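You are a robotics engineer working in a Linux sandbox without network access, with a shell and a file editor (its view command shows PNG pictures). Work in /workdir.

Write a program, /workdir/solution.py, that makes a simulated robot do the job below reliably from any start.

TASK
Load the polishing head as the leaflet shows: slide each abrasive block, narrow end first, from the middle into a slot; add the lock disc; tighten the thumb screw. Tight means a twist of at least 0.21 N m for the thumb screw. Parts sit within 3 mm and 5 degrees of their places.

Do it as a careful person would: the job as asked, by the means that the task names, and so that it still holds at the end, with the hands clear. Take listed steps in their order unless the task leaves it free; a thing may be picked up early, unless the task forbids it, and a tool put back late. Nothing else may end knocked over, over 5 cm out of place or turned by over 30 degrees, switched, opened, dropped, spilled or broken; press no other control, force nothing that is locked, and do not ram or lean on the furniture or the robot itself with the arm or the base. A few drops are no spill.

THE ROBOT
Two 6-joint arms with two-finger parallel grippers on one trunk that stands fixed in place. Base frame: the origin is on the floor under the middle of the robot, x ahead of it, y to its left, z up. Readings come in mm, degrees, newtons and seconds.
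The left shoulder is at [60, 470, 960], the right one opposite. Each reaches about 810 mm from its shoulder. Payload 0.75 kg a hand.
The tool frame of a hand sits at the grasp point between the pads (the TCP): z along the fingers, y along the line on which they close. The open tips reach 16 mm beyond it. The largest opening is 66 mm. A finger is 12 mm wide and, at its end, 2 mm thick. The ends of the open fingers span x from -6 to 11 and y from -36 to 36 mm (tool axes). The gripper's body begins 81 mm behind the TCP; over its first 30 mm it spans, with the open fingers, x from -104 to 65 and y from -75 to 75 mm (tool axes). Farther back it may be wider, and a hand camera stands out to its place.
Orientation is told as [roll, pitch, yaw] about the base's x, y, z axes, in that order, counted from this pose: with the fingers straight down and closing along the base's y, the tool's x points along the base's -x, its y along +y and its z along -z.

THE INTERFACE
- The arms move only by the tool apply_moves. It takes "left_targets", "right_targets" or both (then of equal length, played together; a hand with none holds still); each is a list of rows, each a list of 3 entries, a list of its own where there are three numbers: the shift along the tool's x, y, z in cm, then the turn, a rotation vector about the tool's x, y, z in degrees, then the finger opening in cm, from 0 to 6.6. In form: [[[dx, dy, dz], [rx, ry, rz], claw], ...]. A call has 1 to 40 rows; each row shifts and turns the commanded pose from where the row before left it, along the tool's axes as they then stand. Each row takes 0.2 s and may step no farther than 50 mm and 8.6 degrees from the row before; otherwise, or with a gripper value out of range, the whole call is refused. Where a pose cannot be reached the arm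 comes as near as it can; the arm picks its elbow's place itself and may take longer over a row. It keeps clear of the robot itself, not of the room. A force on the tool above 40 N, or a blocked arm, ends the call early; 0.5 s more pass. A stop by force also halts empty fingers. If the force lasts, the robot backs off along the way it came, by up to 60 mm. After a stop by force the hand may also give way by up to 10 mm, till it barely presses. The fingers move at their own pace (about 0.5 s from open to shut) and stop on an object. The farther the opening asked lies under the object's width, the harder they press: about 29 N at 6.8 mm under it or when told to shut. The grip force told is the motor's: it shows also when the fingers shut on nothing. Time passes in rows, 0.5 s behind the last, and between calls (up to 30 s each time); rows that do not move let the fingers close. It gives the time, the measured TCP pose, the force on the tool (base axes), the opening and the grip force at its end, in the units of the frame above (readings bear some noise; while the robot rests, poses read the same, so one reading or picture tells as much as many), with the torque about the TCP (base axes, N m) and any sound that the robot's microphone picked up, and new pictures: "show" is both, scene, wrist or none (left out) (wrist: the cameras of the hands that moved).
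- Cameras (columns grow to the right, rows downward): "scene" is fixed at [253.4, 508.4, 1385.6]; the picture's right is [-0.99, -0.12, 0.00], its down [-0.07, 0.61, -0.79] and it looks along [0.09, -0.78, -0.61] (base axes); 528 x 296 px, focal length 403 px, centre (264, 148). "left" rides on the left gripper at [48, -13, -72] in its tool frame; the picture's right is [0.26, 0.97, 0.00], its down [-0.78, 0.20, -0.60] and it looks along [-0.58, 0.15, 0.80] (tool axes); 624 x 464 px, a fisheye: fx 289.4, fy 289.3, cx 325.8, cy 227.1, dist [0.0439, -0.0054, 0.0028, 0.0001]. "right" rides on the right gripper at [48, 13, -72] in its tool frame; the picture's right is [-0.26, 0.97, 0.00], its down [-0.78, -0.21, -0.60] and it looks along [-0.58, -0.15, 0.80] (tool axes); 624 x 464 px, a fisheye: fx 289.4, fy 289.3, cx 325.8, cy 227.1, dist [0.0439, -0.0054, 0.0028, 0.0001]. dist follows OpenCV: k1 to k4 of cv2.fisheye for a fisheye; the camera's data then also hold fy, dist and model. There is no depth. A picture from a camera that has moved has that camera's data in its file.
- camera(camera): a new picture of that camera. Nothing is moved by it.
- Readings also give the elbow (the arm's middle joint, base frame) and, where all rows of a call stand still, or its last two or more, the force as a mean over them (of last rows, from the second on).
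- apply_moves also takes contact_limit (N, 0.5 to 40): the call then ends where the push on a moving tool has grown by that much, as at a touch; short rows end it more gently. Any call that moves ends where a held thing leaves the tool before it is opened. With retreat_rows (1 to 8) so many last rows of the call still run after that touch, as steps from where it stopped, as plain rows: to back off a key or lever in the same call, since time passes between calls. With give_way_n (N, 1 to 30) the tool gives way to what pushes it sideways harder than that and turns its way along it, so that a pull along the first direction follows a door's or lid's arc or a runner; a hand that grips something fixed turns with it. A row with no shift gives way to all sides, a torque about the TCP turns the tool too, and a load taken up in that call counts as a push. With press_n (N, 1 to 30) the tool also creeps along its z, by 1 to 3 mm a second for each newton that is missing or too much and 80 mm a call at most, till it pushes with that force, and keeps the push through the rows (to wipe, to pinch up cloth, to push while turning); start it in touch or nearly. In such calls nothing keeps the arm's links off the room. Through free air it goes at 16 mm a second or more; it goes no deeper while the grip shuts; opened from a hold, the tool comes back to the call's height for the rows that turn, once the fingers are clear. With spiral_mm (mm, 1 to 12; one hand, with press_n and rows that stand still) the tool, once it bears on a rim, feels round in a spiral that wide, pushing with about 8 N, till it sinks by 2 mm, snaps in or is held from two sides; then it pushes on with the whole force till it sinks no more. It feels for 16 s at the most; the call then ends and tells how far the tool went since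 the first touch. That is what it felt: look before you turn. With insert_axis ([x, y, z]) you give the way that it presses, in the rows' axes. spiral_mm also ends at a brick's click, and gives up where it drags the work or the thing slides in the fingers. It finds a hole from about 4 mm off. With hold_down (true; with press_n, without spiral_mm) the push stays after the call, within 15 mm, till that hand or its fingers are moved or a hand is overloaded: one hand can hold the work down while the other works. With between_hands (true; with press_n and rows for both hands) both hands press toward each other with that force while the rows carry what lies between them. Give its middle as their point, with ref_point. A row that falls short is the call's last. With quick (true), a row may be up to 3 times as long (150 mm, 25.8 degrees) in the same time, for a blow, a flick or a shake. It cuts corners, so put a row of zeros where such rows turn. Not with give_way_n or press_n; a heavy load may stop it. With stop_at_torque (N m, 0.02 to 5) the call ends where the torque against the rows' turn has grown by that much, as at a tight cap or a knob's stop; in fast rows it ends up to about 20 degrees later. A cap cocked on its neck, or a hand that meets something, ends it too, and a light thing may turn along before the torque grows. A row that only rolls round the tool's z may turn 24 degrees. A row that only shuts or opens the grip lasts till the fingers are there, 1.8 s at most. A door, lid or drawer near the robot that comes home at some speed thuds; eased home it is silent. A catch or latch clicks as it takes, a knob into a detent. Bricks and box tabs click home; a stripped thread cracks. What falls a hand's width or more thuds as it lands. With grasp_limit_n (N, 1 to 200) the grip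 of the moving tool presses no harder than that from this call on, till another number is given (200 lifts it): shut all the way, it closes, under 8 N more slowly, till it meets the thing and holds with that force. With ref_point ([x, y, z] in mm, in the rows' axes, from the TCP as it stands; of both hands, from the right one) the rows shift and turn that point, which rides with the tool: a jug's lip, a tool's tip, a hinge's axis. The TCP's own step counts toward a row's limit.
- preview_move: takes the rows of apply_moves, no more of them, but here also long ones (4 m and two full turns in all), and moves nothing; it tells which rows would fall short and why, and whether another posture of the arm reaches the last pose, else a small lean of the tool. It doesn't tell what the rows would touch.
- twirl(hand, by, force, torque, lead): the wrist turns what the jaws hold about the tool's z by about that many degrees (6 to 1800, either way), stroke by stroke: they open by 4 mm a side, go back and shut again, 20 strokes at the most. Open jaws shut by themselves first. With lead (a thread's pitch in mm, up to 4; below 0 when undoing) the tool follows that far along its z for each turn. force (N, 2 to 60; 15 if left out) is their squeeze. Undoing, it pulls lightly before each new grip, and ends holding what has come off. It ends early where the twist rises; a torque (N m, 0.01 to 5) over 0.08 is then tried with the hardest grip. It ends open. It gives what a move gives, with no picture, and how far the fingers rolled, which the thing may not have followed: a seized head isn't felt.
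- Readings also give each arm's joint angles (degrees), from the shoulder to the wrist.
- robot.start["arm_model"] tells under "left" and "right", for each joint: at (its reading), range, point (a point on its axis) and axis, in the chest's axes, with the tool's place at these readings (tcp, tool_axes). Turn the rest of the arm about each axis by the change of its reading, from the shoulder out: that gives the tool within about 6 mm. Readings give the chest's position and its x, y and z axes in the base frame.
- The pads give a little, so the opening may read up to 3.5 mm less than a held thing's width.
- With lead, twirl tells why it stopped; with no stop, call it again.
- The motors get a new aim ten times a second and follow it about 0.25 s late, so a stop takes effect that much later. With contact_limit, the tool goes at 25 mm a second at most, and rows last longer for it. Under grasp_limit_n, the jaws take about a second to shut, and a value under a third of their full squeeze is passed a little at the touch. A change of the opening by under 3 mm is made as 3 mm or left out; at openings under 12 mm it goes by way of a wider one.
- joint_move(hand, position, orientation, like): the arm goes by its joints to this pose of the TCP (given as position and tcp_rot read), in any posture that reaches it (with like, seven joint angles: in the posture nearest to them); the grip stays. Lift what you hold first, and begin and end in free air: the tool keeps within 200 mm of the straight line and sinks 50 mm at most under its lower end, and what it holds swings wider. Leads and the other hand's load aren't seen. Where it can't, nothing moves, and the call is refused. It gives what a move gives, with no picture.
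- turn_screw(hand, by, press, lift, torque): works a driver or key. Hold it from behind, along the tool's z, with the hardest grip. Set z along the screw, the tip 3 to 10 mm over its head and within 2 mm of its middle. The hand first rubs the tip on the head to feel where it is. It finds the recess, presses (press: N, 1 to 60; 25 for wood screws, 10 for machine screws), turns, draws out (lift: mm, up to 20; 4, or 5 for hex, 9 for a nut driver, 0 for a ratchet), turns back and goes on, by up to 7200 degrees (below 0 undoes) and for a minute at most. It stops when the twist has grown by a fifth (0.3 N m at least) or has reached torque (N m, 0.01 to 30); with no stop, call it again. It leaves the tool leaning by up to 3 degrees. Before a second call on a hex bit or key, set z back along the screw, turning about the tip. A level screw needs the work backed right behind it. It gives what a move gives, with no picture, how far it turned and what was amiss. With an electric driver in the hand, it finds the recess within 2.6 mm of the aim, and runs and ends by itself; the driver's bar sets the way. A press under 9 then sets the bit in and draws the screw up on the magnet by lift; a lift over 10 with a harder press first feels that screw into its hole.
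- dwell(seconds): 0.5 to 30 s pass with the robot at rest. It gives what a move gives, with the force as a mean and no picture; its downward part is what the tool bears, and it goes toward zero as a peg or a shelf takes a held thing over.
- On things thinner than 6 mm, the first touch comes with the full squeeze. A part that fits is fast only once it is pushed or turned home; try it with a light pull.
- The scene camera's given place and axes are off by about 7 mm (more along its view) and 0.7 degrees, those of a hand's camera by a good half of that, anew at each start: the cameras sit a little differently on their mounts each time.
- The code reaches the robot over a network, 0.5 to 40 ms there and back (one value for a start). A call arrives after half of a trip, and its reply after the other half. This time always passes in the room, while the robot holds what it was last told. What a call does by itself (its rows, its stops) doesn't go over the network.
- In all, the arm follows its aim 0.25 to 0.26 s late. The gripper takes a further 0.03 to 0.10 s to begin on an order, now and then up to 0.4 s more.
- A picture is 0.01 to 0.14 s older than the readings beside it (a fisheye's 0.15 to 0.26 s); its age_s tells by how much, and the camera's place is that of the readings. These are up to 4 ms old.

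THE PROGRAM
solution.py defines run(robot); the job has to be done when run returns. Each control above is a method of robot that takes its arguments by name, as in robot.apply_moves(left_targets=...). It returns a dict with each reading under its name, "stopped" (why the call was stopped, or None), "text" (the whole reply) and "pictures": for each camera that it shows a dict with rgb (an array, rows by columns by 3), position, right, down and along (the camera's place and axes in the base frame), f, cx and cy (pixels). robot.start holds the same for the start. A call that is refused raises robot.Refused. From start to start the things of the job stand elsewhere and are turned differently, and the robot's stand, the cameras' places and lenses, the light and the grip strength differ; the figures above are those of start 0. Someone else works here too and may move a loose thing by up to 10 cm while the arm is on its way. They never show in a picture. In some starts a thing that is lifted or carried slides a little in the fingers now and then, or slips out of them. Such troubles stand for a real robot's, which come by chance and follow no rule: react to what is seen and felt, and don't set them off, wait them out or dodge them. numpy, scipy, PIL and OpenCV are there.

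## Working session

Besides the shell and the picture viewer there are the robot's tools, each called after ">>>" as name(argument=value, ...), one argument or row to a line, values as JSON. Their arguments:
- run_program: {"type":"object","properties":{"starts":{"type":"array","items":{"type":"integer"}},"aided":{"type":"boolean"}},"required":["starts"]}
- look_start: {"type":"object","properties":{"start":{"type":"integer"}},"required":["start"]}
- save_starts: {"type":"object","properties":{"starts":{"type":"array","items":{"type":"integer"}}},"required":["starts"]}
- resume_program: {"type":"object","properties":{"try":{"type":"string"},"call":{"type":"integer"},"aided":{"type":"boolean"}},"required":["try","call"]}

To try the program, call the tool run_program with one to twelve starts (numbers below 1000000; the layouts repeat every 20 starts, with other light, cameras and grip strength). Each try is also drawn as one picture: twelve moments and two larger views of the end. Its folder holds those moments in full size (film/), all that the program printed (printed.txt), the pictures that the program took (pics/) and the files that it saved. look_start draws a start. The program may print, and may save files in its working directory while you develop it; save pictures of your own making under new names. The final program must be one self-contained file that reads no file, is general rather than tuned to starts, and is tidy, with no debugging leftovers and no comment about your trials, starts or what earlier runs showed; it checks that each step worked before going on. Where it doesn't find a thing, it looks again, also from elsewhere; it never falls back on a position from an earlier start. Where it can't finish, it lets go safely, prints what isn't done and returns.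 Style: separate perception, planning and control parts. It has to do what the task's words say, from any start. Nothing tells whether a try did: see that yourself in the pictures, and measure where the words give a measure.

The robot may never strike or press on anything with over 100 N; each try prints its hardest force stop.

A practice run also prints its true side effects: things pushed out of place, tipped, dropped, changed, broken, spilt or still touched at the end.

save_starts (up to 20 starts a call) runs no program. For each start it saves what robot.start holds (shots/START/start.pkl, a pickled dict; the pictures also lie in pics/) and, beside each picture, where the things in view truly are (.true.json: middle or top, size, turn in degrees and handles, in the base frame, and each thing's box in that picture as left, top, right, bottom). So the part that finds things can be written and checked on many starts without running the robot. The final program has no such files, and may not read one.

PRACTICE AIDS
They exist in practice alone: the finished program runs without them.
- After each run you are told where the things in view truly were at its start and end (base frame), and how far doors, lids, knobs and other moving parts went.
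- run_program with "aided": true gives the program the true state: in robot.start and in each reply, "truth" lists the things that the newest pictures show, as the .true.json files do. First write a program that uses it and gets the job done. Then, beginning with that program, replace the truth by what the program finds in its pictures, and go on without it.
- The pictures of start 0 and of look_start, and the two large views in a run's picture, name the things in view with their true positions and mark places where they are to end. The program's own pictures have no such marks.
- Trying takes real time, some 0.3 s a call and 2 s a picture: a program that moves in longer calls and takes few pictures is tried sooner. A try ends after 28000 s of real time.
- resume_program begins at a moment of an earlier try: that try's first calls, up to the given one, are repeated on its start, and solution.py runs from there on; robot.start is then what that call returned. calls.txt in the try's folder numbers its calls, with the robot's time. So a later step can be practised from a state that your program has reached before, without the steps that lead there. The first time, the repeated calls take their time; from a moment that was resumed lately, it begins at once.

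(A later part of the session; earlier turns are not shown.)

View /workdir/pics/m.png

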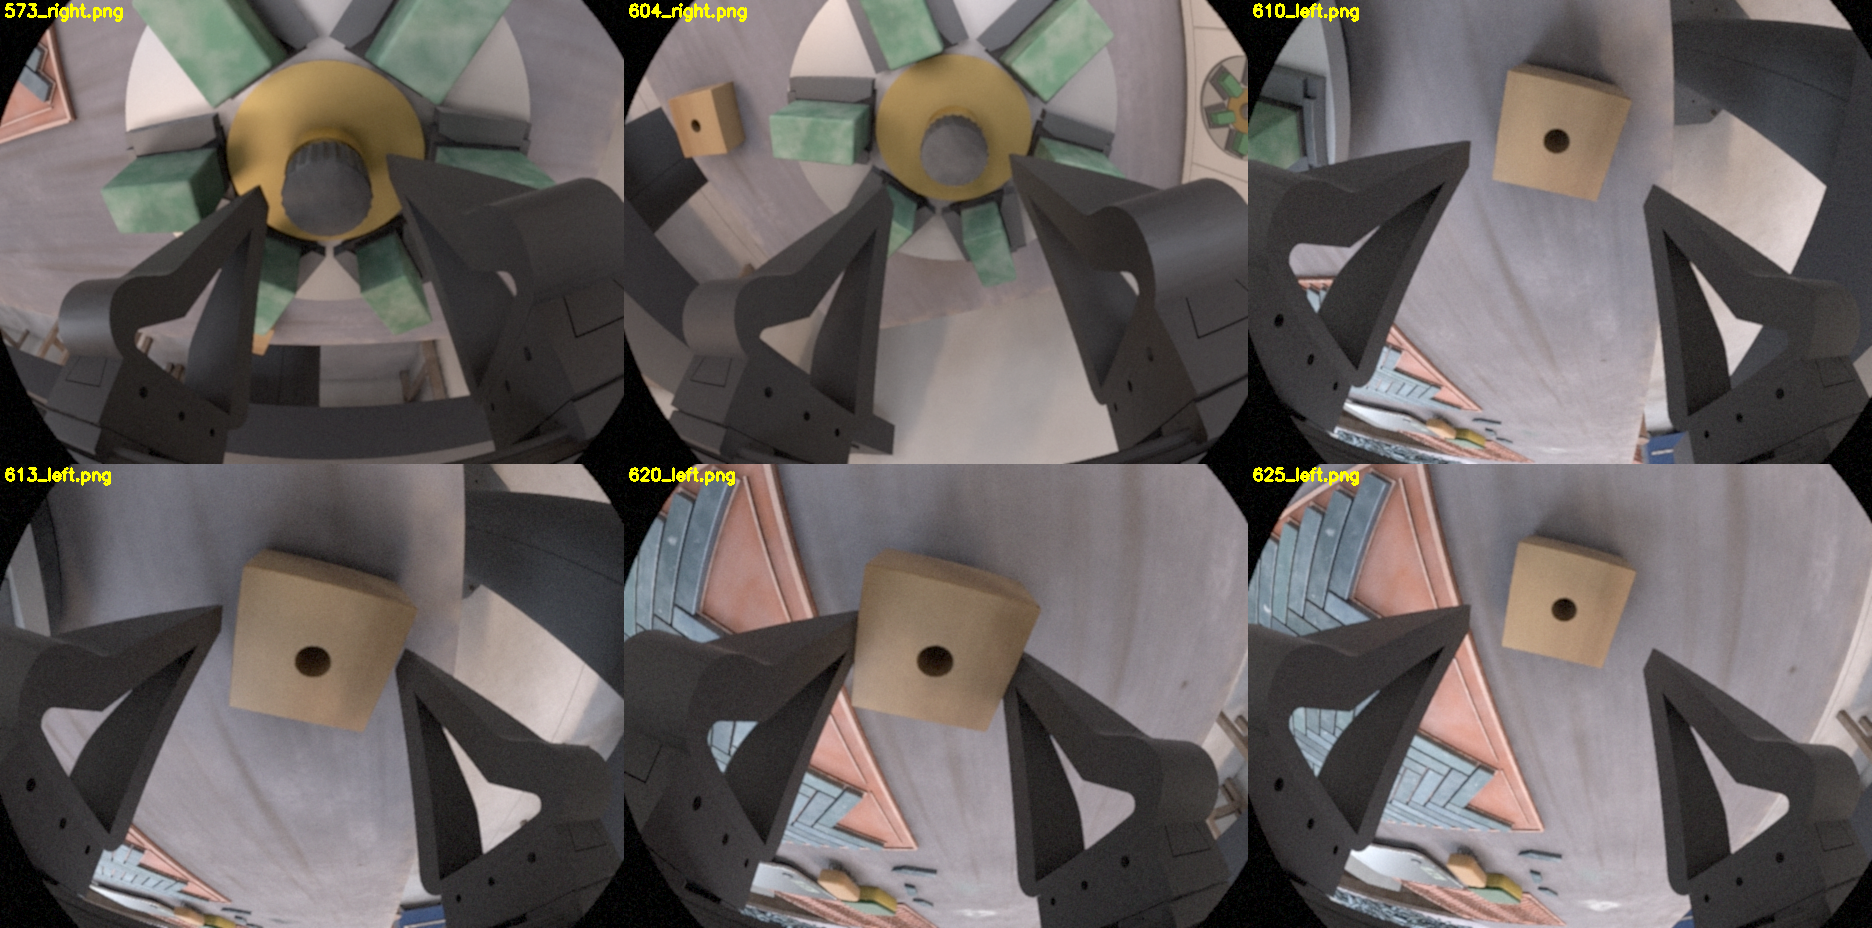

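```bash
cd /workdir; cp solution.py dev/final_candidate2.py; sed -n 1,480p solution.py
```

```text
"""Load the polishing head: six abrasive blocks, the lock disc, the thumb screw.

The right arm does the assembly. The left arm brings over what the right one cannot reach.
Both find everything with their hand cameras, by fitting models of the parts to edges.

Lengths are in mm and angles in degrees. A pose is a 4x4 matrix, in the base frame unless its
name says otherwise. A part's own frame has its origin under its middle and z up. The tool
frame used here has the axes of the TCP and its origin between the fingertips.
"""
from dataclasses import dataclass, replace
from functools import lru_cache
from itertools import product

import cv2
import numpy as np
from scipy.optimize import least_squares
from scipy.spatial.transform import Rotation


# ======================================================================================
# Geometry
# ======================================================================================

inv = np.linalg.inv
norm = np.linalg.norm
DOWN = np.diag([-1.0, 1.0, -1.0, 1.0])


def shift(x=0.0, y=0.0, z=0.0):
    pose = np.eye(4)
    pose[:3, 3] = x, y, z
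    return pose


def turn(axis, angle):
    i, j = {"x": (1, 2), "y": (2, 0), "z": (0, 1)}[axis]
    pose = np.eye(4)
    pose[i, i] = pose[j, j] = np.cos(np.radians(angle))
    pose[j, i] = np.sin(np.radians(angle))
    pose[i, j] = -pose[j, i]
    return pose


def nudge(step):
    """Pose from a shift and a rotation vector."""
    pose = shift(*step[:3])
    pose[:3, :3] = Rotation.from_rotvec(np.array(step[3:], float), degrees=True).as_matrix()
    return pose


def step_between(a, b):
    """Shift and rotation vector that lead from pose a to pose b, in the axes of a."""
    pose = inv(a) @ b
    return np.r_[pose[:3, 3], Rotation.from_matrix(pose[:3, :3]).as_rotvec(degrees=True)]


def carry(pose, points):
    return np.asarray(points) @ pose[:3, :3].T + pose[:3, 3]


def unit(vectors):
    return vectors / (norm(vectors, axis=-1, keepdims=True) + 1e-12)


def wrap(angle, period=360.0):
    return (angle + period / 2) % period - period / 2


def yaw_of(pose):
    return np.degrees(np.arctan2(pose[1, 0], pose[0, 0]))


def tilt_of(pose):
    return np.degrees(np.arccos(np.clip(pose[2, 2], -1, 1)))


def apart(a, b):
    """Distance between two poses as seen from above."""
    return norm(a[:2, 3] - b[:2, 3])


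# ======================================================================================
# Models of the parts and the hand
# ======================================================================================

LIGHT, DARK, SLATE, STEEL, GREEN, WARM, SHADED = range(7)
COLOURS = np.array([[0.5, 0, 0], [0, 0, 0], [0.2, 0, 0], [1.5, 0, 0],  # how bright, green and warm
                    [0.4, 3, 0], [0.5, 0, 3], [-0.5, 0, 3]])


class Solid:
    """Convex body between two level polygons whose sides are parallel."""

    def __init__(self, outline, bottom, top, colour, top_outline=None, pose=np.eye(4)):
        low = np.array(outline, float)
        high = low if top_outline is None else np.array(top_outline, float)
        if cv2.contourArea(low.astype(np.float32), oriented=True) < 0:
            low, high = low[::-1], high[::-1]
        n = len(low)
        low, high = np.c_[low, np.full(n, bottom)], np.c_[high, np.full(n, top)]
        sides = unit(np.cross(np.roll(low, -1, 0) - low, high - low))
        self.colour = colour
        self.corners = carry(pose, np.vstack([low, high]))
        self.normals = np.vstack([sides, [0, 0, -1], [0, 0, 1]]) @ pose[:3, :3].T
        self.offsets = (self.corners @ self.normals.T).max(0)
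        self.edges = [edge for i in range(n) for edge in (
            (i, (i + 1) % n, i, n), (n + i, n + (i + 1) % n, i, n + 1), (i, n + i, i, (i - 1) % n))]


class Shape:
    """Union of solids, with points sampled along their edges."""

    def __init__(self, solids, spacing=2.0):
        self.solids = solids
        self.normals = np.vstack([s.normals for s in solids])
        self.offsets = np.concatenate([s.offsets for s in solids])
        self.starts = np.cumsum([0] + [len(s.normals) for s in solids[:-1]])
        self.colours = np.array([s.colour for s in solids])
        self.middle = solids[0].corners.mean(0)
        rows = []
        for solid in solids:
            for a, b, one, other in solid.edges:
                start, span = solid.corners[a], solid.corners[b] - solid.corners[a]
                count = round(norm(span) / spacing)
                rows += [(start + span * (i + 0.5) / count, unit(span), solid.normals[one],
                          solid.normals[other]) for i in range(count)]
        self.points, self.tangents, self.one_face, self.other_face = np.array(rows).swapaxes(0, 1)

    def cast(self, origin, rays):
        """Distance to, and colour of, the first solid along each ray."""
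        slope = (self.normals @ rays.T).astype(np.float32) + 1e-9
        reach = (self.offsets - self.normals @ origin).astype(np.float32)[:, None] / slope
        enter = np.maximum.reduceat(np.where(slope < 0, reach, -np.inf), self.starts)
        leave = np.minimum.reduceat(np.where(slope < 0, np.inf, reach), self.starts)
        depth = np.where((0 < enter) & (enter < leave), enter, np.inf)
        return depth.min(0), self.colours[depth.argmin(0)]

    def distance(self, points):
        """Lower bound of each point's distance to the shape; negative inside."""
        return np.maximum.reduceat(self.normals @ points.T - self.offsets[:, None], self.starts).min(0)

    def laid(self, tilt, spin=0.0):
        """Pose of the shape on a level, tipped toward x, with the middle of its first solid above the origin."""
        rotation = turn("y", tilt) @ turn("z", -spin)
        return shift(*-carry(rotation, self.middle)[:2], -carry(rotation, self.points)[:, 2].min()) @ rotation


def circle(radius, corners):
    angles = np.linspace(0, 2 * np.pi, corners, endpoint=False)
    return radius * np.c_[np.cos(angles), np.sin(angles)]


def rectangle(x0, x1, y0, y1):
    return np.array([[x0, y0], [x1, y0], [x1, y1], [x0, y1]])


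def octagon(x, y, corner):
    quarter = np.array([[x, y - corner], [x - corner, y]])
    return np.vstack([quarter, quarter[::-1] * [-1, 1], -quarter, quarter[::-1] * [1, -1]])


PLATE_HEIGHT = 44.0
PLATE_RADIUS = 100.0
RAIL_HEIGHT = 8.5
SEAT_RADIUS = 66.8
BLOCK_HEIGHT = 40.0
HUB_HEIGHT = 19.0
HOLDER_HEIGHT = 28.0
KNOB_HEIGHT = 17.0
SHANK_LENGTH = 24.4
FULL_OPENING = 66.0


def in_slot(angle, radius, height=0.0):
    return turn("z", angle) @ shift(radius, 0, height)


def block_solids(pose=np.eye(4)):
    """A block's narrow end points along x."""
    body = octagon(21, 11, 1)
    foot = [[-22, -17.8], [20, -15], [22, -13.6], [22, 13.6], [20, 15], [-22, 17.8]]
    return [Solid(body, 11.4, 39, GREEN, pose=pose),
            Solid(body, 39, BLOCK_HEIGHT, GREEN, octagon(20, 10, 0.414), pose),
            Solid(rectangle(-21.5, 21.5, -10.7, 10.7), 5.6, 11.4, DARK, pose=pose),
            Solid(foot, 0, 5.6, DARK, pose=pose)]


@lru_cache
def head_shape(filled=()):
    """The head with blocks in the slots at these angles. Its frame lies on its plate, with x along a slot."""
    solids = [Solid(circle(PLATE_RADIUS, 48), -10, 0, LIGHT), Solid(circle(4.45, 12), -1, 0.05, DARK)]
    wall = np.array([[46.5, 18.8], [89.5, 16.0], [89.5, 22.8], [46.5, 24.7]])
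    lip = np.array([[46.5, 16.25], [55.5, 12.0], [89.5, 12.0], [89.5, 22.8], [46.5, 24.7]])
    for angle in range(0, 360, 60):
        slot = turn("z", angle)
        solids.append(Solid(rectangle(89.5, 93.5, -15, 15), 0, RAIL_HEIGHT, DARK, pose=slot))
        for side in (1, -1):
            solids.append(Solid(wall * [1, side], 0, 5.8, DARK, pose=slot))
            solids.append(Solid(lip * [1, side], 5.8, RAIL_HEIGHT, DARK, pose=slot))
    for angle in filled:
        solids += block_solids(in_slot(angle, SEAT_RADIUS))
    return Shape(solids, 4.0)


def finger_shape(opening):
    """Envelope of both fingers in the tool frame."""
    solids = []
    for side in ([1, 1], [1, -1]):
        def section(x0, x1, y0, y1):
            return rectangle(x0, x1, opening / 2 + y0, opening / 2 + y1) * side
        solids.append(Solid(section(-23, 15.5, 4, 24), -48, 0.5, DARK,
                            top_outline=section(-5.5, 5.5, 0, 3)))
        solids.append(Solid(section(-40, 27, -4, 34), -84, -46, DARK,
                            top_outline=section(-23, 24, 1, 26)))
    return Shape(solids, 8.0)


def finger_edges(opening):
    """Points and tangents of the finger edges that a hand camera sees against the background."""
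    points, tangents = [], []
    for side in (1, -1):
        y = side * opening / 2
        far, near = (-4.88, y, 0), (4.88, y + side * 2.35, 0)
        for start, run, stations, sense in ((far, (-0.359, side * 0.0995, -1), range(2, 60, 2), 1),
                                            (far, (1, 0, 0), range(1, 10), -1),
                                            (near, (0.203, side * 0.428, -1), range(2, 48, 2), -1)):
            points += [start + np.multiply(run, s) for s in stations]
            tangents += [np.multiply(run, side * sense)] * len(stations)
    return np.array(points), unit(np.array(tangents))


HEAD = head_shape()
BLOCK = Shape(block_solids(), 1.5)
DISC = Shape([Solid(circle(42.5, 64), 3.2, 7.1, SHADED), Solid(circle(42.5, 64), 7.1, 7.2, WARM),
              Solid(circle(16, 32), 7.2, HUB_HEIGHT - 0.1, SHADED),
              Solid(circle(16, 32), HUB_HEIGHT - 0.1, HUB_HEIGHT, WARM),
              Solid(circle(4.3, 12), HUB_HEIGHT - 0.1, HUB_HEIGHT + 0.02, DARK)])
HOLDER = Shape([Solid(rectangle(-25, 25, -25, 25), 0, HOLDER_HEIGHT - 0.1, SHADED),
                Solid(rectangle(-25, 25, -25, 25), HOLDER_HEIGHT - 0.1, HOLDER_HEIGHT, WARM)])
SCREW = Shape([Solid(circle(15.7, 32), 1.5, KNOB_HEIGHT - 1.5, DARK),
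               Solid(circle(15, 32), 0, KNOB_HEIGHT - 0.1, DARK),
               Solid(circle(15, 32), KNOB_HEIGHT - 0.1, KNOB_HEIGHT, SLATE),
               Solid(circle(4, 20), 0.8 - SHANK_LENGTH, 0, STEEL),
               Solid(circle(3.2, 20), -SHANK_LENGTH, 0.8 - SHANK_LENGTH, STEEL, circle(4, 20))], 1.2)


@dataclass(frozen=True, eq=False)
class Kind:
    """A kind of loose part. The first solid of its shape is the coloured one."""
    name: str
    shape: Shape
    tone: tuple      # greenness and warmth, and how far they may be off
    match: float     # how well a patch of that tone must match its silhouette to be worth a fit
    period: float    # turn after which its coloured solid looks the same; 0 if it is round
    radius: float
    stances: tuple   # tilts and spins in which it may lie after a fall
    count: int = 1


BLOCKS = Kind("abrasive block", BLOCK, (0.5, -0.05, 0.3), 0.38, 180, 28, ((0, 0), (91, 0), (99, 90), (180, 0)), 6)
DISCS = Kind("lock disc", DISC, (0.34, 0.6, 0.25), 0.3, 0, 43, ((0, 0), (25, 0)))
HOLDERS = Kind("screw holder", HOLDER, (0.0, 0.5, 0.22), 0.2, 90, 35, ())
SCREWS = Kind("thumb screw", SCREW, (0.0, 0.0, 0.2), 0.55, 0, 30, ((0, 0), (64, 0), (90, 0), (180, 0)))
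KINDS = (BLOCKS, DISCS, HOLDERS, SCREWS)


# ======================================================================================
# Arm kinematics
# ======================================================================================

TCP_IN_TOOL = shift(-3.4, 0, -16.6)
TRUNK_EDGE = (158, 828)    # x and z of the upper front edge of the trunk's ledge
HAND_BALLS = np.array([[-3, 42, -86, 49], [-3, -42, -86, 49], [46, 0, -100, 23], [-98, 0, -130, 36],
                       [0, 0, -172, 48], [0, 34, -16, 23], [0, -34, -16, 23]])  # x, y, z and radius


def trunk_room(tool):
    """Room between a hand and the trunk, from which the robot keeps it away."""
    balls = carry(tool, HAND_BALLS[:, :3])
    return (norm(np.maximum(balls[:, ::2] - TRUNK_EDGE, 0), axis=1) - HAND_BALLS[:, 3]).min()


class Chain:
    """Kinematics of one arm, for its six joints from the shoulder out."""

    AXES = "zyyzyz"
    LINKS = [shift(), shift(60, 0, 300), shift(z=300), shift(), shift(), shift(z=199.7) @ inv(TCP_IN_TOOL)]
    LOW = np.array([-170, -100, 27, -170, 12, -169])
    HIGH = np.array([170, 67.5, 170, 170, 121, 169])

    def __init__(self, hand):
        self.shoulder = np.array([60.0, 470.0 if hand == "left" else -470.0, 960.0])

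    def frames(self, joints):
        frames = [shift(*self.shoulder)]
        for axis, angle, link in zip(self.AXES, joints, self.LINKS):
            frames.append(frames[-1] @ turn(axis, angle) @ link)
        return frames

    def forward(self, joints):
        return self.frames(joints)[-1]

    def jacobian(self, joints):
        """Motion of the tool about the base's origin for a degree of each joint."""
        frames = np.array(self.frames(joints)[:-1])
        axes = np.array([frame[:3, "xyz".index(axis)] for frame, axis in zip(frames, self.AXES)])
        return np.c_[np.radians(np.cross(frames[:, :3, 3], axes)), axes].T

    def inverse(self, tool):
        """Joint angles with the elbow up; the arm is stretched where the pose is too far."""
        x, y, z = (tool @ inv(self.LINKS[-1]))[:3, 3] - self.shoulder
        upper, fore, kink = np.hypot(60, 300), 300.0, np.arctan2(60, 300)
        bend = np.arccos(np.clip((x * x + y * y + z * z - upper ** 2 - fore ** 2) / (2 * upper * fore), -1, 1))
        rise = np.arctan2(np.hypot(x, y), z) - np.arctan2(fore * np.sin(bend), upper + fore * np.cos(bend))
        arm = np.degrees([np.arctan2(y, x), rise - kink, bend + kink])
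        w = (turn("z", arm[0]) @ turn("y", arm[1] + arm[2])).T @ tool
        wrist = np.arctan2(w[1, 2], w[0, 2]), np.arccos(np.clip(w[2, 2], -1, 1)), np.arctan2(w[2, 1], -w[2, 0])
        return np.r_[arm, np.degrees(wrist)]


# ======================================================================================
# Perception
# ======================================================================================

class Lens:
    """Fisheye projection of a hand camera, and its colour balance."""

    def __init__(self, picture):
        self.focal = np.array([picture["f"], picture["fy"]])
        self.centre = np.array([picture["cx"], picture["cy"]])
        self.terms = np.r_[np.array(picture["dist"])[::-1], 1]
        self.size = np.array(picture["rgb"].shape[1::-1])
        pixels = picture["rgb"].reshape(-1, 3).astype(np.float32)
        brightness = pixels.mean(1)
        pixels = pixels[brightness > 0.45 * np.percentile(brightness, 90)]
        self.white = np.median(pixels / pixels.mean(1, keepdims=True), 0) * np.median(pixels)

    def project(self, points):
        radius = norm(points[..., :2], axis=-1) + 1e-9
        angle = np.arctan2(radius, points[..., 2])
        scale = angle * np.polyval(self.terms, angle ** 2) / radius
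        return points[..., :2] * scale[..., None] * self.focal + self.centre

    def rays(self, pixels):
        flat = (pixels - self.centre) / self.focal
        angle = radius = norm(flat, axis=-1, keepdims=True)
        for _ in range(5):
            angle = radius / np.polyval(self.terms, angle ** 2)
        return np.concatenate([unit(flat) * np.sin(angle), np.cos(angle)], -1)

    def covers(self, pixels):
        inside = ((pixels > 4) & (pixels < self.size - 5)).all(-1)
        return inside & (norm(pixels - self.centre, axis=-1) < 295)

    def channels(self, rgb):
        """Brightness, greenness and warmth, with grey of the usual brightness at (1, 0, 0)."""
        mix = np.array([[1 / 3, 1 / 3, 1 / 3], [-1, 2, -1], [1, 0, -1]]) / self.white
        return cv2.GaussianBlur((rgb @ mix.T).astype(np.float32), (0, 0), 0.7)


def sample(image, pixels):
    return cv2.remap(image, pixels.astype(np.float32), None, cv2.INTER_LINEAR)


def seek_edges(channels, pixels, normals, contrasts, span):
    """Offset and strength of the best step in colour along each normal, within span pixels."""
    offsets = np.arange(-span - 1, span + 1.1, 0.5)
    line = pixels[:, None] + offsets[:, None] * normals[:, None]
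    along = (normals[:, ::-1] * [-1, 1])[:, None]
    profile = (sum(sample(channels, line + k * along) for k in (-1, 0, 1)) * contrasts[:, None]).sum(-1) / 3
    slope, offsets = profile[:, 2:] - profile[:, :-2], offsets[1:-1]
    best = (slope * np.exp(-0.5 * (offsets / span) ** 2)).argmax(1).clip(1, len(offsets) - 2)
    before, peak, after = (slope[np.arange(len(best)), best + k] for k in (-1, 0, 1))
    fraction = np.clip(0.5 * (before - after) / np.minimum(before - 2 * peak + after, -1e-9), -1, 1)
    strength = np.where(peak >= np.maximum(before, after), np.clip(peak / 0.06, 0, 1), 0)
    return offsets[best] + 0.5 * fraction, strength


def edge_normals(project, points, tangents):
    pixels = project(points)
    return pixels, unit(project(points + 0.1 * tangents) - pixels)[:, ::-1] * [-1, 1]


def find_mount(lens, hand, pictures, opening):
    """Pose of a hand's camera in its tool frame, from the outline of the fingers."""
    side = 1 if hand == "right" else -1
    axes = [[-0.2545 * side, -0.7758, -0.5774], [0.9671, -0.2045 * side, -0.1516 * side], [0, -0.597, 0.8023]]
    mount = TCP_IN_TOOL @ shift(48.4, 12.8 * side, -72.4)
    mount[:3, :3] = Rotation.from_matrix(axes).as_matrix()
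    channels = np.mean([lens.channels(picture["rgb"]) for picture in pictures], 0)
    points, tangents = finger_edges(opening)
    points, tangents = carry(inv(mount), points), tangents @ mount[:3, :3]
    _, normals = edge_normals(lens.project, points, tangents)
    smooth = cv2.GaussianBlur(np.log(channels[..., 0] + 0.08), (0, 0), 2)
    gradient = np.dstack(np.gradient(smooth)[::-1])
    places = np.mgrid[-9:9:27j, -9:9:27j, -20:20:21j].reshape(3, -1).T
    slopes = (sample(gradient, lens.project(points[::2] - places[:, None])) * normals[::2]).sum(-1)
    place = places[np.clip(slopes, -0.05, 0.1).mean(1).argmax()]
    for span in (5, 3, 2):
        pixels = lens.project(points - place)
        offsets, strength = seek_edges(channels, pixels, normals, np.eye(3)[:1], span)
        place = least_squares(lambda p: strength * (((lens.project(points - p) - pixels) * normals).sum(1) - offsets),
                              place, loss="cauchy", f_scale=span / 4).x
    return mount @ shift(*place)


@dataclass
class Fit:
    pose: np.ndarray
    score: float
    count: int


class View:
    """One picture of a hand camera. Bodies are pairs of a shape and its pose."""

    def __init__(self, lens, picture, tool, mount, opening):
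        self.lens, self.tool, self.camera = lens, tool, tool @ mount
        self.channels = lens.channels(picture["rgb"])
        self.fingers = (finger_shape(opening), tool)

    def project(self, points):
        return self.lens.project(carry(inv(self.camera), points))

    def rays(self, pixels):
        return self.lens.rays(pixels) @ self.camera[:3, :3].T

    def cast(self, bodies, pixels):
        """Distance and colour that the bodies should show at these pixels."""
        rays = self.rays(pixels)
        depth, colour = np.full(len(rays), np.inf), np.full(len(rays), LIGHT)
        for shape, pose in [self.fingers, *bodies]:
            distance, found = shape.cast(carry(inv(pose), self.camera[:3, 3]), rays @ pose[:3, :3])
            if tilt_of(pose) > 45:
                found[found == SLATE] = DARK
            colour = np.where(distance < depth, found, colour)
            depth = np.minimum(distance, depth)
        return depth, colour

    def usable(self, pixels):
        """Whether pixels lie in the picture and clear of the gripper's body."""
        return self.lens.covers(pixels) & (self.rays(pixels) @ self.tool[:3, 2] > 0.25)

    def open_area(self, bodies, level):
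        """Mask of the picture: 1 where neither the hand nor a body hides what stands on a level."""
        width, height = self.lens.size
        pixels = np.mgrid[2:width:4, 2:height:4].T.astype(float)
        depth = self.cast(bodies, pixels.reshape(-1, 2))[0].reshape(pixels.shape[:2])
        hit = self.camera[2, 3] + np.minimum(depth, 1e4) * self.rays(pixels)[..., 2]
        mask = self.usable(pixels) & (hit < level + RAIL_HEIGHT + 3)
        return cv2.resize(cv2.erode(mask.astype(np.float32), None), (width, height))

    def outline(self, shape, pose, others):
        """Edge points of a shape that should show, and the step in colour across each."""
        sight = carry(inv(pose), self.camera[:3, 3]) - shape.points
        facing = ((sight * shape.one_face).sum(1) > 0) | ((sight * shape.other_face).sum(1) > 0)
        pixels, normals = edge_normals(lambda p: self.project(carry(pose, p)), shape.points, shape.tangents)
        index = np.flatnonzero(facing & self.usable(pixels))
        bodies = [(shape, pose), *others]
        index = index[self.cast(bodies, pixels[index])[0] > norm(sight[index], axis=1) - 0.4]
        across = pixels[index] + np.array([-2, -0.2, 0.2, 2])[:, None, None] * normals[index]
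        far_back, back, front, far_front = self.cast(bodies, across.reshape(-1, 2))[1].reshape(4, -1)
        clean = (back == far_back) & (front == far_front) & (back != front)
        return index[clean], unit(COLOURS[front] - COLOURS[back])[clean]

    def fit(self, shape, guess, spread, others=(), spans=(10, 6, 4, 2.5, 2), frame=np.eye(4)):
        """Fit a shape to the edges. Spread is how far the guess may be off in the axes of frame."""
        firmness = np.kron(np.eye(2), (inv(frame) @ guess)[:3, :3]) / np.array(spread)[:, None]
        pose, prior = guess, firmness.T @ firmness
        for stage, span in enumerate(spans):
            if stage % 2 == 0:
                index, contrasts = self.outline(shape, pose, others)
                points = shape.points[index]
                if len(index) < 8:
                    return Fit(guess, 0.0, 0)

            def pixels_at(at):
                return self.project(carry(at, points))

            pixels, normals = edge_normals(lambda p: self.project(carry(pose, p)), points, shape.tangents[index])
```

```bash
cd /workdir; sed -n 480,940p solution.py
```

```text
            pixels, normals = edge_normals(lambda p: self.project(carry(pose, p)), points, shape.tangents[index])
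            offsets, strength = seek_edges(self.channels, pixels, normals, contrasts, span)
            slopes = np.array([((pixels_at(pose @ nudge(0.01 * axis)) - pixels) * normals).sum(1) / 0.01
                               for axis in np.eye(6)]).T
            misses = offsets
            for _ in range(4):
                weights = strength ** 2 / (1 + (1.7 * misses / span) ** 2) ** 2 / max(1.0, span / 3) ** 2
                step = np.linalg.solve(slopes.T * weights @ slopes + prior,
                                       slopes.T * weights @ misses - prior @ step_between(guess, pose))
                pose = pose @ nudge(step)
                misses = offsets - ((pixels_at(pose) - pixels) * normals).sum(1)
        return Fit(pose, float(np.mean(strength * np.exp(-2 * (misses / span) ** 2))), len(index))

    def from_above(self, image, centre, radius, cell):
        """An image laid on the level plane through centre, with x across and y down the rows."""
        ticks = np.arange(-round(radius / cell), round(radius / cell) + 1) * cell
        points = np.dstack([*np.meshgrid(ticks, ticks), np.zeros((len(ticks), len(ticks)))]) + centre
        return sample(image, self.project(points)), points

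    def on_level(self, pixel, level):
        """Where a pixel's ray meets a level plane, or None if it runs too flat."""
        ray = self.rays(np.asarray(pixel, float))
        return self.camera[:3, 3] + ray * (level - self.camera[2, 3]) / ray[2] if ray[2] < -0.3 else None


HEAD_SPREAD = (20, 20, 20, 6, 6, 6)


def find_head(view, levels, others=(), shape=HEAD, near=0.0):
    """Search these levels for the star of dark rails, turned by about near; the best fit, or None."""
    cell, reach = 3.0, 330
    mask = view.open_area(others, min(levels))
    shade = np.log(view.channels[..., 0].clip(0) + 0.1)
    ticks = np.arange(-33, 34) * cell
    grid = np.dstack([*np.meshgrid(ticks, ticks), np.full((len(ticks), len(ticks)), RAIL_HEIGHT - 1)])
    ring = (norm(grid[..., :2], axis=-1) > 30) & (norm(grid[..., :2], axis=-1) < 96)
    stars = {}
    for yaw in range(0, 60, 5):
        rails = HEAD.distance(carry(turn("z", -yaw), grid.reshape(-1, 3))).reshape(ring.shape) < 0
        stars[yaw] = (ring * (rails[ring].mean() - rails)).astype(np.float32)
    guesses = []
    for level in levels:
        centre = view.on_level(view.lens.centre + [0, -60], level + RAIL_HEIGHT)
        if centre is None:
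            continue
        plan, points = view.from_above(np.dstack([shade * mask, mask]), centre, reach, cell)
        wide = cv2.GaussianBlur(plan, (0, 0), 4)
        detail = np.clip(plan[..., 0] - plan[..., 1] * wide[..., 0] / (wide[..., 1] + 1e-3), -0.15, 0.15)
        for yaw, star in stars.items():
            _, score, _, (column, row) = cv2.minMaxLoc(cv2.filter2D(detail, -1, star))
            guesses.append((score, shift(*points[row, column, :2], level) @ turn("z", near + wrap(yaw - near, 60))))
    guesses.sort(key=lambda guess: -guess[0])
    fits = [view.fit(shape, pose, HEAD_SPREAD, others, (12, 10, 8, 6, 4, 2.5, 2)) for _, pose in guesses[:3]]
    return max((fit for fit in fits if fit.score > 0.5 and fit.count > 120), key=lambda fit: fit.score, default=None)


def tone_mask(view, kind):
    tones = view.channels[..., 1:] / (view.channels[..., :1] + 0.1)
    return norm(tones - kind.tone[:2], axis=-1) < kind.tone[2]


def unlike_table(view):
    """Pixels that are very dark or lack the table's mauve tinge."""
    bright, green, _ = cv2.split(cv2.GaussianBlur(view.channels, (0, 0), 1.2))
    green = green / (bright + 0.1)
    return (bright < 0.2) | (green > np.percentile(green[bright > 0.4 * bright.mean()], 12) + 0.035)


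def shank_share(view, pose):
    """Share of the screw's shank that stands out against the table; its bright steel has faint edges."""
    pixels = view.project(carry(pose, np.linspace([0, 0, -4], [0, 0, 2 - SHANK_LENGTH], 10)))
    return sample(unlike_table(view).astype(np.float32), pixels[None]).mean()


def colour_share(view, kind, pose, others):
    """Share of a part's coloured solid that shows its colour; nan unless most of it is in view."""
    points = carry(pose, 0.7 * kind.shape.solids[0].corners + 0.3 * kind.shape.middle)
    pixels = view.project(points)
    seen = view.usable(pixels) & (view.cast(others, pixels)[0] > norm(points - view.camera[:3, 3], axis=1))
    columns, rows = pixels[seen].astype(int).T
    return tone_mask(view, kind)[rows, columns].mean() if seen.mean() > 0.7 else np.nan


def silhouette(view, solid, pose, centre, cell):
    """Template of a solid as seen on the level plane through centre: positive inside, negative around."""
    eye = view.camera[:3, 3]
    sight = carry(pose, solid.corners) - eye
    outline = (eye + sight * (centre[2] - eye[2]) / sight[:, 2:] - centre)[:, :2] / cell
    half = int(np.abs(outline).max()) + 5
    inside = np.zeros((2 * half + 1, 2 * half + 1), np.float32)
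    cv2.fillConvexPoly(inside, cv2.convexHull(np.round(16 * (outline + half)).astype(np.int32)), 1, shift=4)
    ring = cv2.dilate(inside, None, iterations=3) - inside
    return 0.7 * inside / inside.sum() - 0.3 * ring / ring.sum()


def guess_parts(view, kind, level, others):
    """Poses on a level at which a part of a kind would show as a patch of its colour does."""
    cell, solid = 2.0, kind.shape.solids[0]
    mask = tone_mask(view, kind)
    if kind is SCREWS:
        mask &= unlike_table(view) & (view.channels[..., 0] < 0.85)
    evidence = (2 * mask.astype(np.float32) - 1) * view.open_area(others, level)
    _, _, stats, centroids = cv2.connectedComponentsWithStats((evidence > 0.5).astype(np.uint8))
    poses, guesses = [turn("z", yaw) for yaw in np.arange(0, max(kind.period, 1), 10)], []
    for size, centroid in zip(stats[1:, cv2.CC_STAT_AREA], centroids[1:]):
        centre = view.on_level(centroid, level + kind.shape.middle[2])
        if size < 120 or centre is None or norm(centre - view.camera[:3, 3]) > 450:
            continue
        plan, points = view.from_above(evidence, centre, 130, cell)
        templates = [silhouette(view, solid, shift(*centre[:2], level) @ pose, centre, cell) for pose in poses]
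        scores = np.array([cv2.filter2D(plan, -1, template) for template in templates])
        scores[:, norm(points - centre, axis=-1) > 60] = 0
        while scores.max() > kind.match:
            which, row, column = np.unravel_index(scores.argmax(), scores.shape)
            scores[:, norm(points - points[row, column], axis=-1) < 25] = 0
            guess = shift(*points[row, column, :2], level) @ poses[which]
            if all(apart(guess, other) > 8 for other in guesses):
                guesses.append(guess)
    return guesses


@dataclass(eq=False)
class Part:
    kind: Kind
    pose: np.ndarray
    score: float = 0.0
    lead: float = 0.0    # for a block: how much better it has fitted this way round than the other

    def update(self, seen):
        """Take over a new sighting. Of the poses that look alike, keep the one nearest to the old."""
        yaw = yaw_of(inv(seen.pose) @ self.pose)
        rest = wrap(yaw, self.kind.period or 1e-6)
        if self.kind is BLOCKS:
            lead = seen.lead
            if apart(self.pose, seen.pose) < 12 and abs(rest) < 12:
                lead += self.lead if abs(yaw) < 90 else -self.lead
            self.pose, self.lead = seen.pose @ turn("z", 0 if lead >= 0 else 180), abs(lead)
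        else:
            self.pose = seen.pose @ turn("z", yaw - rest)


def is_convincing(view, kind, fit, others, expected=False):
    """Whether a fit shows a part. Fainter edges do for one that is expected, or a ragged knob of the right colour."""
    expected |= kind is SCREWS and colour_share(view, kind, fit.pose, others) > 0.9
    return fit.score > (0.28 if expected else 0.42) and fit.count >= 70


def fit_part(view, kind, guess, others, askew=False, expected=False):
    """The part that stands near a guessed pose, or None. Unless it is askew, it keeps its level."""
    spread = (8, 8, 1.5, 0.4, 0.4, 15 if kind.period else 0.01)
    if askew or tilt_of(guess) > 4:
        spread = (8, 8, 4, 10, 10, 15)
    fits = sorted((view.fit(kind.shape, guess @ turn("z", yaw), spread, others, (8, 6, 4, 3, 2))
                   for yaw in ((0, 180) if kind is BLOCKS else (0,))), key=lambda fit: -fit.score)
    if not is_convincing(view, kind, fits[0], others, expected):
        return None
    pose, score = fits[0].pose, fits[0].score
    if kind is SCREWS and tilt_of(pose) > 45:
        score += 0.5 * (shank_share(view, pose) - 0.8)
    return Part(kind, pose, score, fits[0].score - fits[-1].score)


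def fit_fallen(view, kind, guess, others):
    """The part that lies in any stance where a standing one was guessed, or None."""
    level, eye = guess[2, 3], view.camera[:3, 3]
    sight = carry(guess, kind.shape.middle) - eye
    fits = []
    for tilt, spin in kind.stances:
        stance = kind.shape.laid(tilt, spin)
        x, y, _ = eye + sight * (level + carry(stance, kind.shape.middle)[2] - eye[2]) / sight[2]
        for yaw in np.arange(0, 360 if tilt % 180 else max(kind.period, 1), 20):
            pose = shift(x, y, level) @ turn("z", yaw) @ stance
            fits.append(view.fit(kind.shape, pose, (6, 6, 3, 6, 6, 10), others, (8, 6, 4, 3)))
    fits.sort(key=lambda fit: -fit.score)
    parts = []
    for part in filter(None, (fit_part(view, kind, fit.pose, others, askew=True) for fit in fits[:6])):
        lowest = carry(part.pose, kind.shape.points)[:, 2].min()
        rise = np.clip(lowest, level, level + RAIL_HEIGHT) - lowest
        if abs(rise) < 10:
            part.pose = shift(*sight * rise / sight[2]) @ part.pose
            parts.append(part)
    return max(parts, key=lambda part: part.score, default=None)


def in_line(view, part, pose):
    """Whether a part would show at the same place in a view if it stood at another pose."""
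    here, there = (carry(at, part.kind.shape.middle) - view.camera[:3, 3] for at in (part.pose, pose))
    return norm(np.cross(here, unit(there))) < 15


def is_gone(view, part, others):
    """Whether a part that was not found has its place in plain view, with none of its colour there."""
    share, distance = colour_share(view, part.kind, part.pose, others), norm(part.pose[:3, 3] - view.camera[:3, 3])
    return share <= 1 and distance < 190 if part.kind is SCREWS else share < 0.25 and distance < 390


def find_held(view, shape, held, others):
    """Fit of a part between the fingers, where it may have slid or swung since it was at held."""
    best = None
    for swing, slide in ((0, 0), (0, 6), (12, 2), (-12, 2), (25, 4), (-25, 4), (0, 12)):
        guess = view.tool @ shift(z=slide - 8) @ turn("y", swing) @ shift(z=8) @ held
        fit = view.fit(shape, guess, (4, 0.5, 4, 0.7, 5, 0.7), others, frame=view.tool)
        if best is None or fit.score > best.score + 0.05:
            best = fit
        if best.score > 0.6:
            break
    return best


def calibrate(chains, mounts, sightings):
    """Joint offsets and camera mounts by hand, and the head's level pose.

    A sighting is a hand, its joint readings, and the head's pose as its camera saw it.
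    """
    def unpack(x):
        parts = dict(zip(chains, x[4:].reshape(-1, 9)))
        return ({hand: part[:6] for hand, part in parts.items()},
                {hand: nudge(np.r_[0, 0, 0, part[6:]]) @ mounts[hand] for hand, part in parts.items()},
                shift(*x[:3]) @ turn("z", x[3]))

    def misses(x):
        offsets, cameras, head = unpack(x)
        steps = np.array([step_between(head, chains[hand].forward(joints + offsets[hand]) @ cameras[hand] @ seen)
                          for hand, joints, seen in sightings])
        steps[:, 5] = wrap(steps[:, 5], 60)
        return np.r_[(steps / [0.8, 0.8, 0.8, 0.2, 0.2, 0.15]).ravel(),
                     (x[4:].reshape(-1, 9) / np.r_[np.full(6, 2.0), np.full(3, 0.25)]).ravel()]

    hand, joints, seen = sightings[0]
    first = chains[hand].forward(joints) @ mounts[hand] @ seen
    start = np.r_[first[:3, 3], yaw_of(first), np.zeros(9 * len(chains))]
    return unpack(least_squares(misses, start, loss="soft_l1", f_scale=2).x)


class Scene:
    """What is known of the table: the head, what is mounted on it, and the loose parts."""

    def __init__(self, head):
        self.head = head
        self.table = head[2, 3] - PLATE_HEIGHT
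        self.filled = ()     # angles of the slots with a block
        self.mounted = {}    # poses of the disc and the screw in the head's frame, by kind
        self.parts = []
        self.upset = False   # whether parts may have fallen over
        self.places = [head[:2, 3]]

    def of_kind(self, kind):
        return [part for part in self.parts if part.kind is kind]

    def loose(self, kind):
        """How many parts of a kind are not on the head yet."""
        return kind.count - (len(self.filled) if kind is BLOCKS else kind in self.mounted)

    def holder_of(self, screw):
        """The holder in which a screw stands, or None."""
        return next((holder for holder in self.of_kind(HOLDERS)
                     if norm(screw.pose[:3, 3] - carry(holder.pose, [0, 0, HOLDER_HEIGHT])) < 8), None)

    def lift(self, part):
        """Strike a part from the loose ones, with a screw that stands in it."""
        self.parts = [other for other in self.parts if part not in (other, self.holder_of(other))]

    def is_on_plate(self, part):
        return apart(part.pose, self.head) < PLATE_RADIUS

    def on_head(self, without=None):
        return [(head_shape(self.filled), self.head),
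                *((kind.shape, self.head @ pose) for kind, pose in self.mounted.items() if kind is not without)]

    def bodies(self, without=None):
        return self.on_head() + [(part.kind.shape, part.pose) for part in self.parts if part is not without]

    def see_head(self, view, held=()):
        """Fit the head anew, so that it is placed right for the arm's present posture."""
        shape, others = head_shape(self.filled), self.bodies()[1:] + list(held)
        fit = view.fit(shape, self.head, (4, 4, 3, 0.7, 0.7, 1), others, (10, 6, 4, 3, 3))
        if fit.score < 0.4 or fit.count < 40:
            fit = find_head(view, [self.table + PLATE_HEIGHT], held, shape, yaw_of(self.head))
            if fit is None:
                return False
        self.head = fit.pose
        return True

    def see_mounted(self, view, kind, held=()):
        """Fit the mounted disc or screw anew."""
        others = self.on_head(kind) + list(held)
        fit = view.fit(kind.shape, self.head @ self.mounted[kind], (2, 2, 3, 0.5, 0.5, 0.01), others, (8, 6, 4, 3, 3))
        if not is_convincing(view, kind, fit, others):
            return False
        self.mounted[kind] = inv(self.head) @ fit.pose
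        return True

    def floors(self, kind, fallen):
        """Where a part of a kind may stand or lie: the middle and the radius of each level area."""
        floors = [(shift(z=-PLATE_HEIGHT) @ self.head, np.inf)] + [(self.head, PLATE_RADIUS)] * (kind is not HOLDERS)
        if kind is SCREWS:
            floors += [(holder.pose @ shift(z=HOLDER_HEIGHT), HOLDERS.radius) for holder in self.of_kind(HOLDERS)]
            return floors if fallen else []
        return floors + [(self.head @ shift(z=BLOCK_HEIGHT), PLATE_RADIUS)] * (fallen and kind is DISCS)

    def search(self, view, kind, held):
        """The loose parts of a kind that a view shows. Those due next may have fallen, once the scene is upset."""
        fallen = self.upset and kind is next(filter(self.loose, (BLOCKS, DISCS, SCREWS, HOLDERS)))
        others, seats = [*self.on_head(), *held], []
        if kind is SCREWS:
            holders = [holder.pose for holder in self.of_kind(HOLDERS)]
            others += [(HOLDER, pose) for pose in holders]
            seats = [pose @ shift(z=HOLDER_HEIGHT) for pose in holders] + [self.head @ shift(z=SHANK_LENGTH)] * fallen
        found = [replace(part, score=part.score + 0.2)
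                 for part in filter(None, (fit_part(view, kind, seat, others) for seat in seats))]
        guesses = [part.pose for part in self.of_kind(kind) if tilt_of(part.pose) >= 4]
        guesses += [guess for middle, radius in self.floors(kind, fallen)
                    for guess in guess_parts(view, kind, middle[2, 3], others) if apart(guess, middle) < radius]
        for guess in guesses:
            if any(part.score > 0.68 and in_line(view, part, guess) for part in found):
                continue
            level = tilt_of(guess) < 4
            part = None if kind is SCREWS and level else fit_part(view, kind, guess, others)
            if fallen and level and not (part and part.score > 0.68):
                part = fit_fallen(view, kind, guess, others)
            if part and (part.score > 0.56 or not fallen):
                found.append(part)
        parts = []
        for part in sorted(found, key=lambda part: -part.score):
            if all(apart(part.pose, other.pose) > 25 and not in_line(view, other, part.pose) for other in parts):
                parts.append(part)
        return parts[:kind.count]

    def see_parts(self, view, held=()):
        """Add the loose parts that a view shows, and forget those that have left their places."""
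        for kind in KINDS:
            missed = self.of_kind(kind)
            for part in self.search(view, kind, held) if self.loose(kind) else []:
                known = [old for old in missed if apart(old.pose, part.pose) < 32]
                if known:
                    missed.remove(known[0])
                    known[0].update(part)
                else:
                    self.parts.append(part)
                if not self.is_on_plate(part):
                    self.places.append(part.pose[:2, 3])
            for part in missed:
                if is_gone(view, part, self.bodies(part) + list(held)):
                    self.parts.remove(part)


# ======================================================================================
# Planning
# ======================================================================================

HOVER = 45.0        # height of the look before a grasp
SLIDE_START = 19.0  # where a block is set down, from the middle of the head toward its slot
EASY_ELBOW = 48.0   # with a straighter elbow, the arm sags and feels forces poorly
RUN_UP = 9.0        # how far behind a block the finger comes down that is to push it


@dataclass(frozen=True, eq=False)
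class Grasp:
    pose: np.ndarray    # the tool in the part's frame
    width: float
    cost: float

    @property
    def opening(self):
        return min(self.width + 16, FULL_OPENING)


def grasps(height, depth, faces, leans):
    """Grasps about a point at a height, which the tips pass by depth. Faces are (spin, width, cost).

    With a negative lean, the camera is under the hand and sees the part from the side.
    """
    return [Grasp(shift(z=height) @ turn("z", spin) @ turn("y", lean) @ DOWN @ shift(z=depth), width, cost)
            for spin, width, cost in faces for lean in leans]


LEANS = range(-40, 41, 8)
GRASPS = {BLOCKS: grasps(25, 10, [(0, 22, 0), (180, 22, 0), (90, 42, 25), (270, 42, 25)], LEANS),
          DISCS: grasps(14, 5, [(spin, 32, 0) for spin in range(0, 360, 30)], range(-32, 9, 8)),
          HOLDERS: grasps(20, 7, [(spin, 50, 0) for spin in range(0, 360, 90)], LEANS),
          SCREWS: grasps(10, 5, [(spin, 31, 0) for spin in range(0, 360, 20)], range(-48, -19, 4))}

# Grasps for turning over what has fallen, and the tilts at which a part is let go and then comes to rest.
TURNING = {BLOCKS: grasps(25, 4, [(0, 22, 0), (180, 22, 0)], range(-96, 97, 8))
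           + grasps(25, 4, [(90, 42, 0), (270, 42, 0)], range(-176, 181, 8)),
           SCREWS: grasps(7, 3, [(spin, 31, 0) for spin in range(0, 360, 90)], range(-176, 181, 8))}
LAYINGS = {BLOCKS: ((0, 0), (12, 0), (22, 0), (95, 95)), SCREWS: ((64, 64), (90, 90), (104, 90))}
UPRIGHT = ((0, 0),)
DETOUR = 300.0      # cost of having to turn a part over once more

# The open hand astride a block, with one fingertip low on its wide end.
PUSHES = [Grasp(shift(-21, 0, 13) @ turn("x", side) @ turn("y", -back) @ shift(x=FULL_OPENING / 2)
                @ turn("z", spin) @ DOWN, FULL_OPENING, 20 * (back < 0))
          for spin in (90, 270) for side in range(-32, 33, 8) for back in range(-4, 40, 7)]


@lru_cache
def hand_points(opening):
    """Points on the fingers, the gripper's body and its camera, and the room that each needs."""
    fingers = finger_shape(opening)
    fingers = np.vstack([fingers.points, *(solid.corners for solid in fingers.solids)])
    body = carry(TCP_IN_TOOL, np.mgrid[-104:65:9j, -75:75:9j, -111:-81:2j].reshape(3, -1).T)
    camera = carry(TCP_IN_TOOL, [[48, -13, -72], [48, 13, -72]])
    room = np.r_[np.full(len(fingers), 1.0), np.full(len(body), 12.0), 24, 24]
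    return np.vstack([fingers, body, camera]), room


def eased(rows):
    """Shares of a way that start and end gently, for a way of so many rows at full pace."""
    count = int(np.ceil(1.4 * rows)) + 1
    return 0.5 - 0.5 * np.cos(np.pi * np.arange(1, count + 1) / count)


def any_way_round(pose, step=20):
    return [pose @ turn("z", yaw) for yaw in range(0, 360, step)]


def bearing_of(arm, point):
    return np.degrees(np.arctan2(*(point - arm.chain.shoulder)[1::-1]))


def slot_angles(head):
    """The slots in the leaflet's order: right, left, then the other pairs of opposites."""
    first = 60 * round((-90 - yaw_of(head)) / 60)
    return [(first + angle) % 360 for angle in (0, 180, 60, 240, 120, 300)]


def stands_before(block, angle, margin=0.0):
    """Whether a block, by its pose in the head's frame, can be pushed into the slot at an angle.

    Unless it has entered the slot already, it has to stand in line by a margin.
    """
    x, y, z, *rotation = step_between(in_slot(angle, 0), block)
    return 8 < x < SEAT_RADIUS + 3 and abs(y) < 4 - margin * (x < 30) and abs(z) < 3 and norm(rotation) < 10


def viewpoint(arm, target, distance, side=0.0, lean=0.0, spin=0.0):
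    """A pose within reach from which the arm's camera has a target in open view, or None."""
    bearing = bearing_of(arm, target)
    for more in range(0, 45, 4):
        tool = (shift(*target) @ turn("z", bearing + side * (1 - more / 60)) @ turn("y", -lean - more) @ DOWN
                @ turn("z", spin) @ shift(0.27 * distance - 20, 0, -distance - more))
        if arm.slack(tool) > 0:
            return tool
    return None


def rest_pose(arm):
    """A pose out of the other arm's way, high above the table."""
    return shift(*arm.chain.shoulder + (220, 70 if arm.hand == "right" else 0, 20)) @ DOWN


@dataclass
class Plan:
    """An arm takes a part; with a spot, it only sets it down there for the right arm."""
    arm: object
    part: Part
    grasp: Grasp
    spot: np.ndarray = None
```

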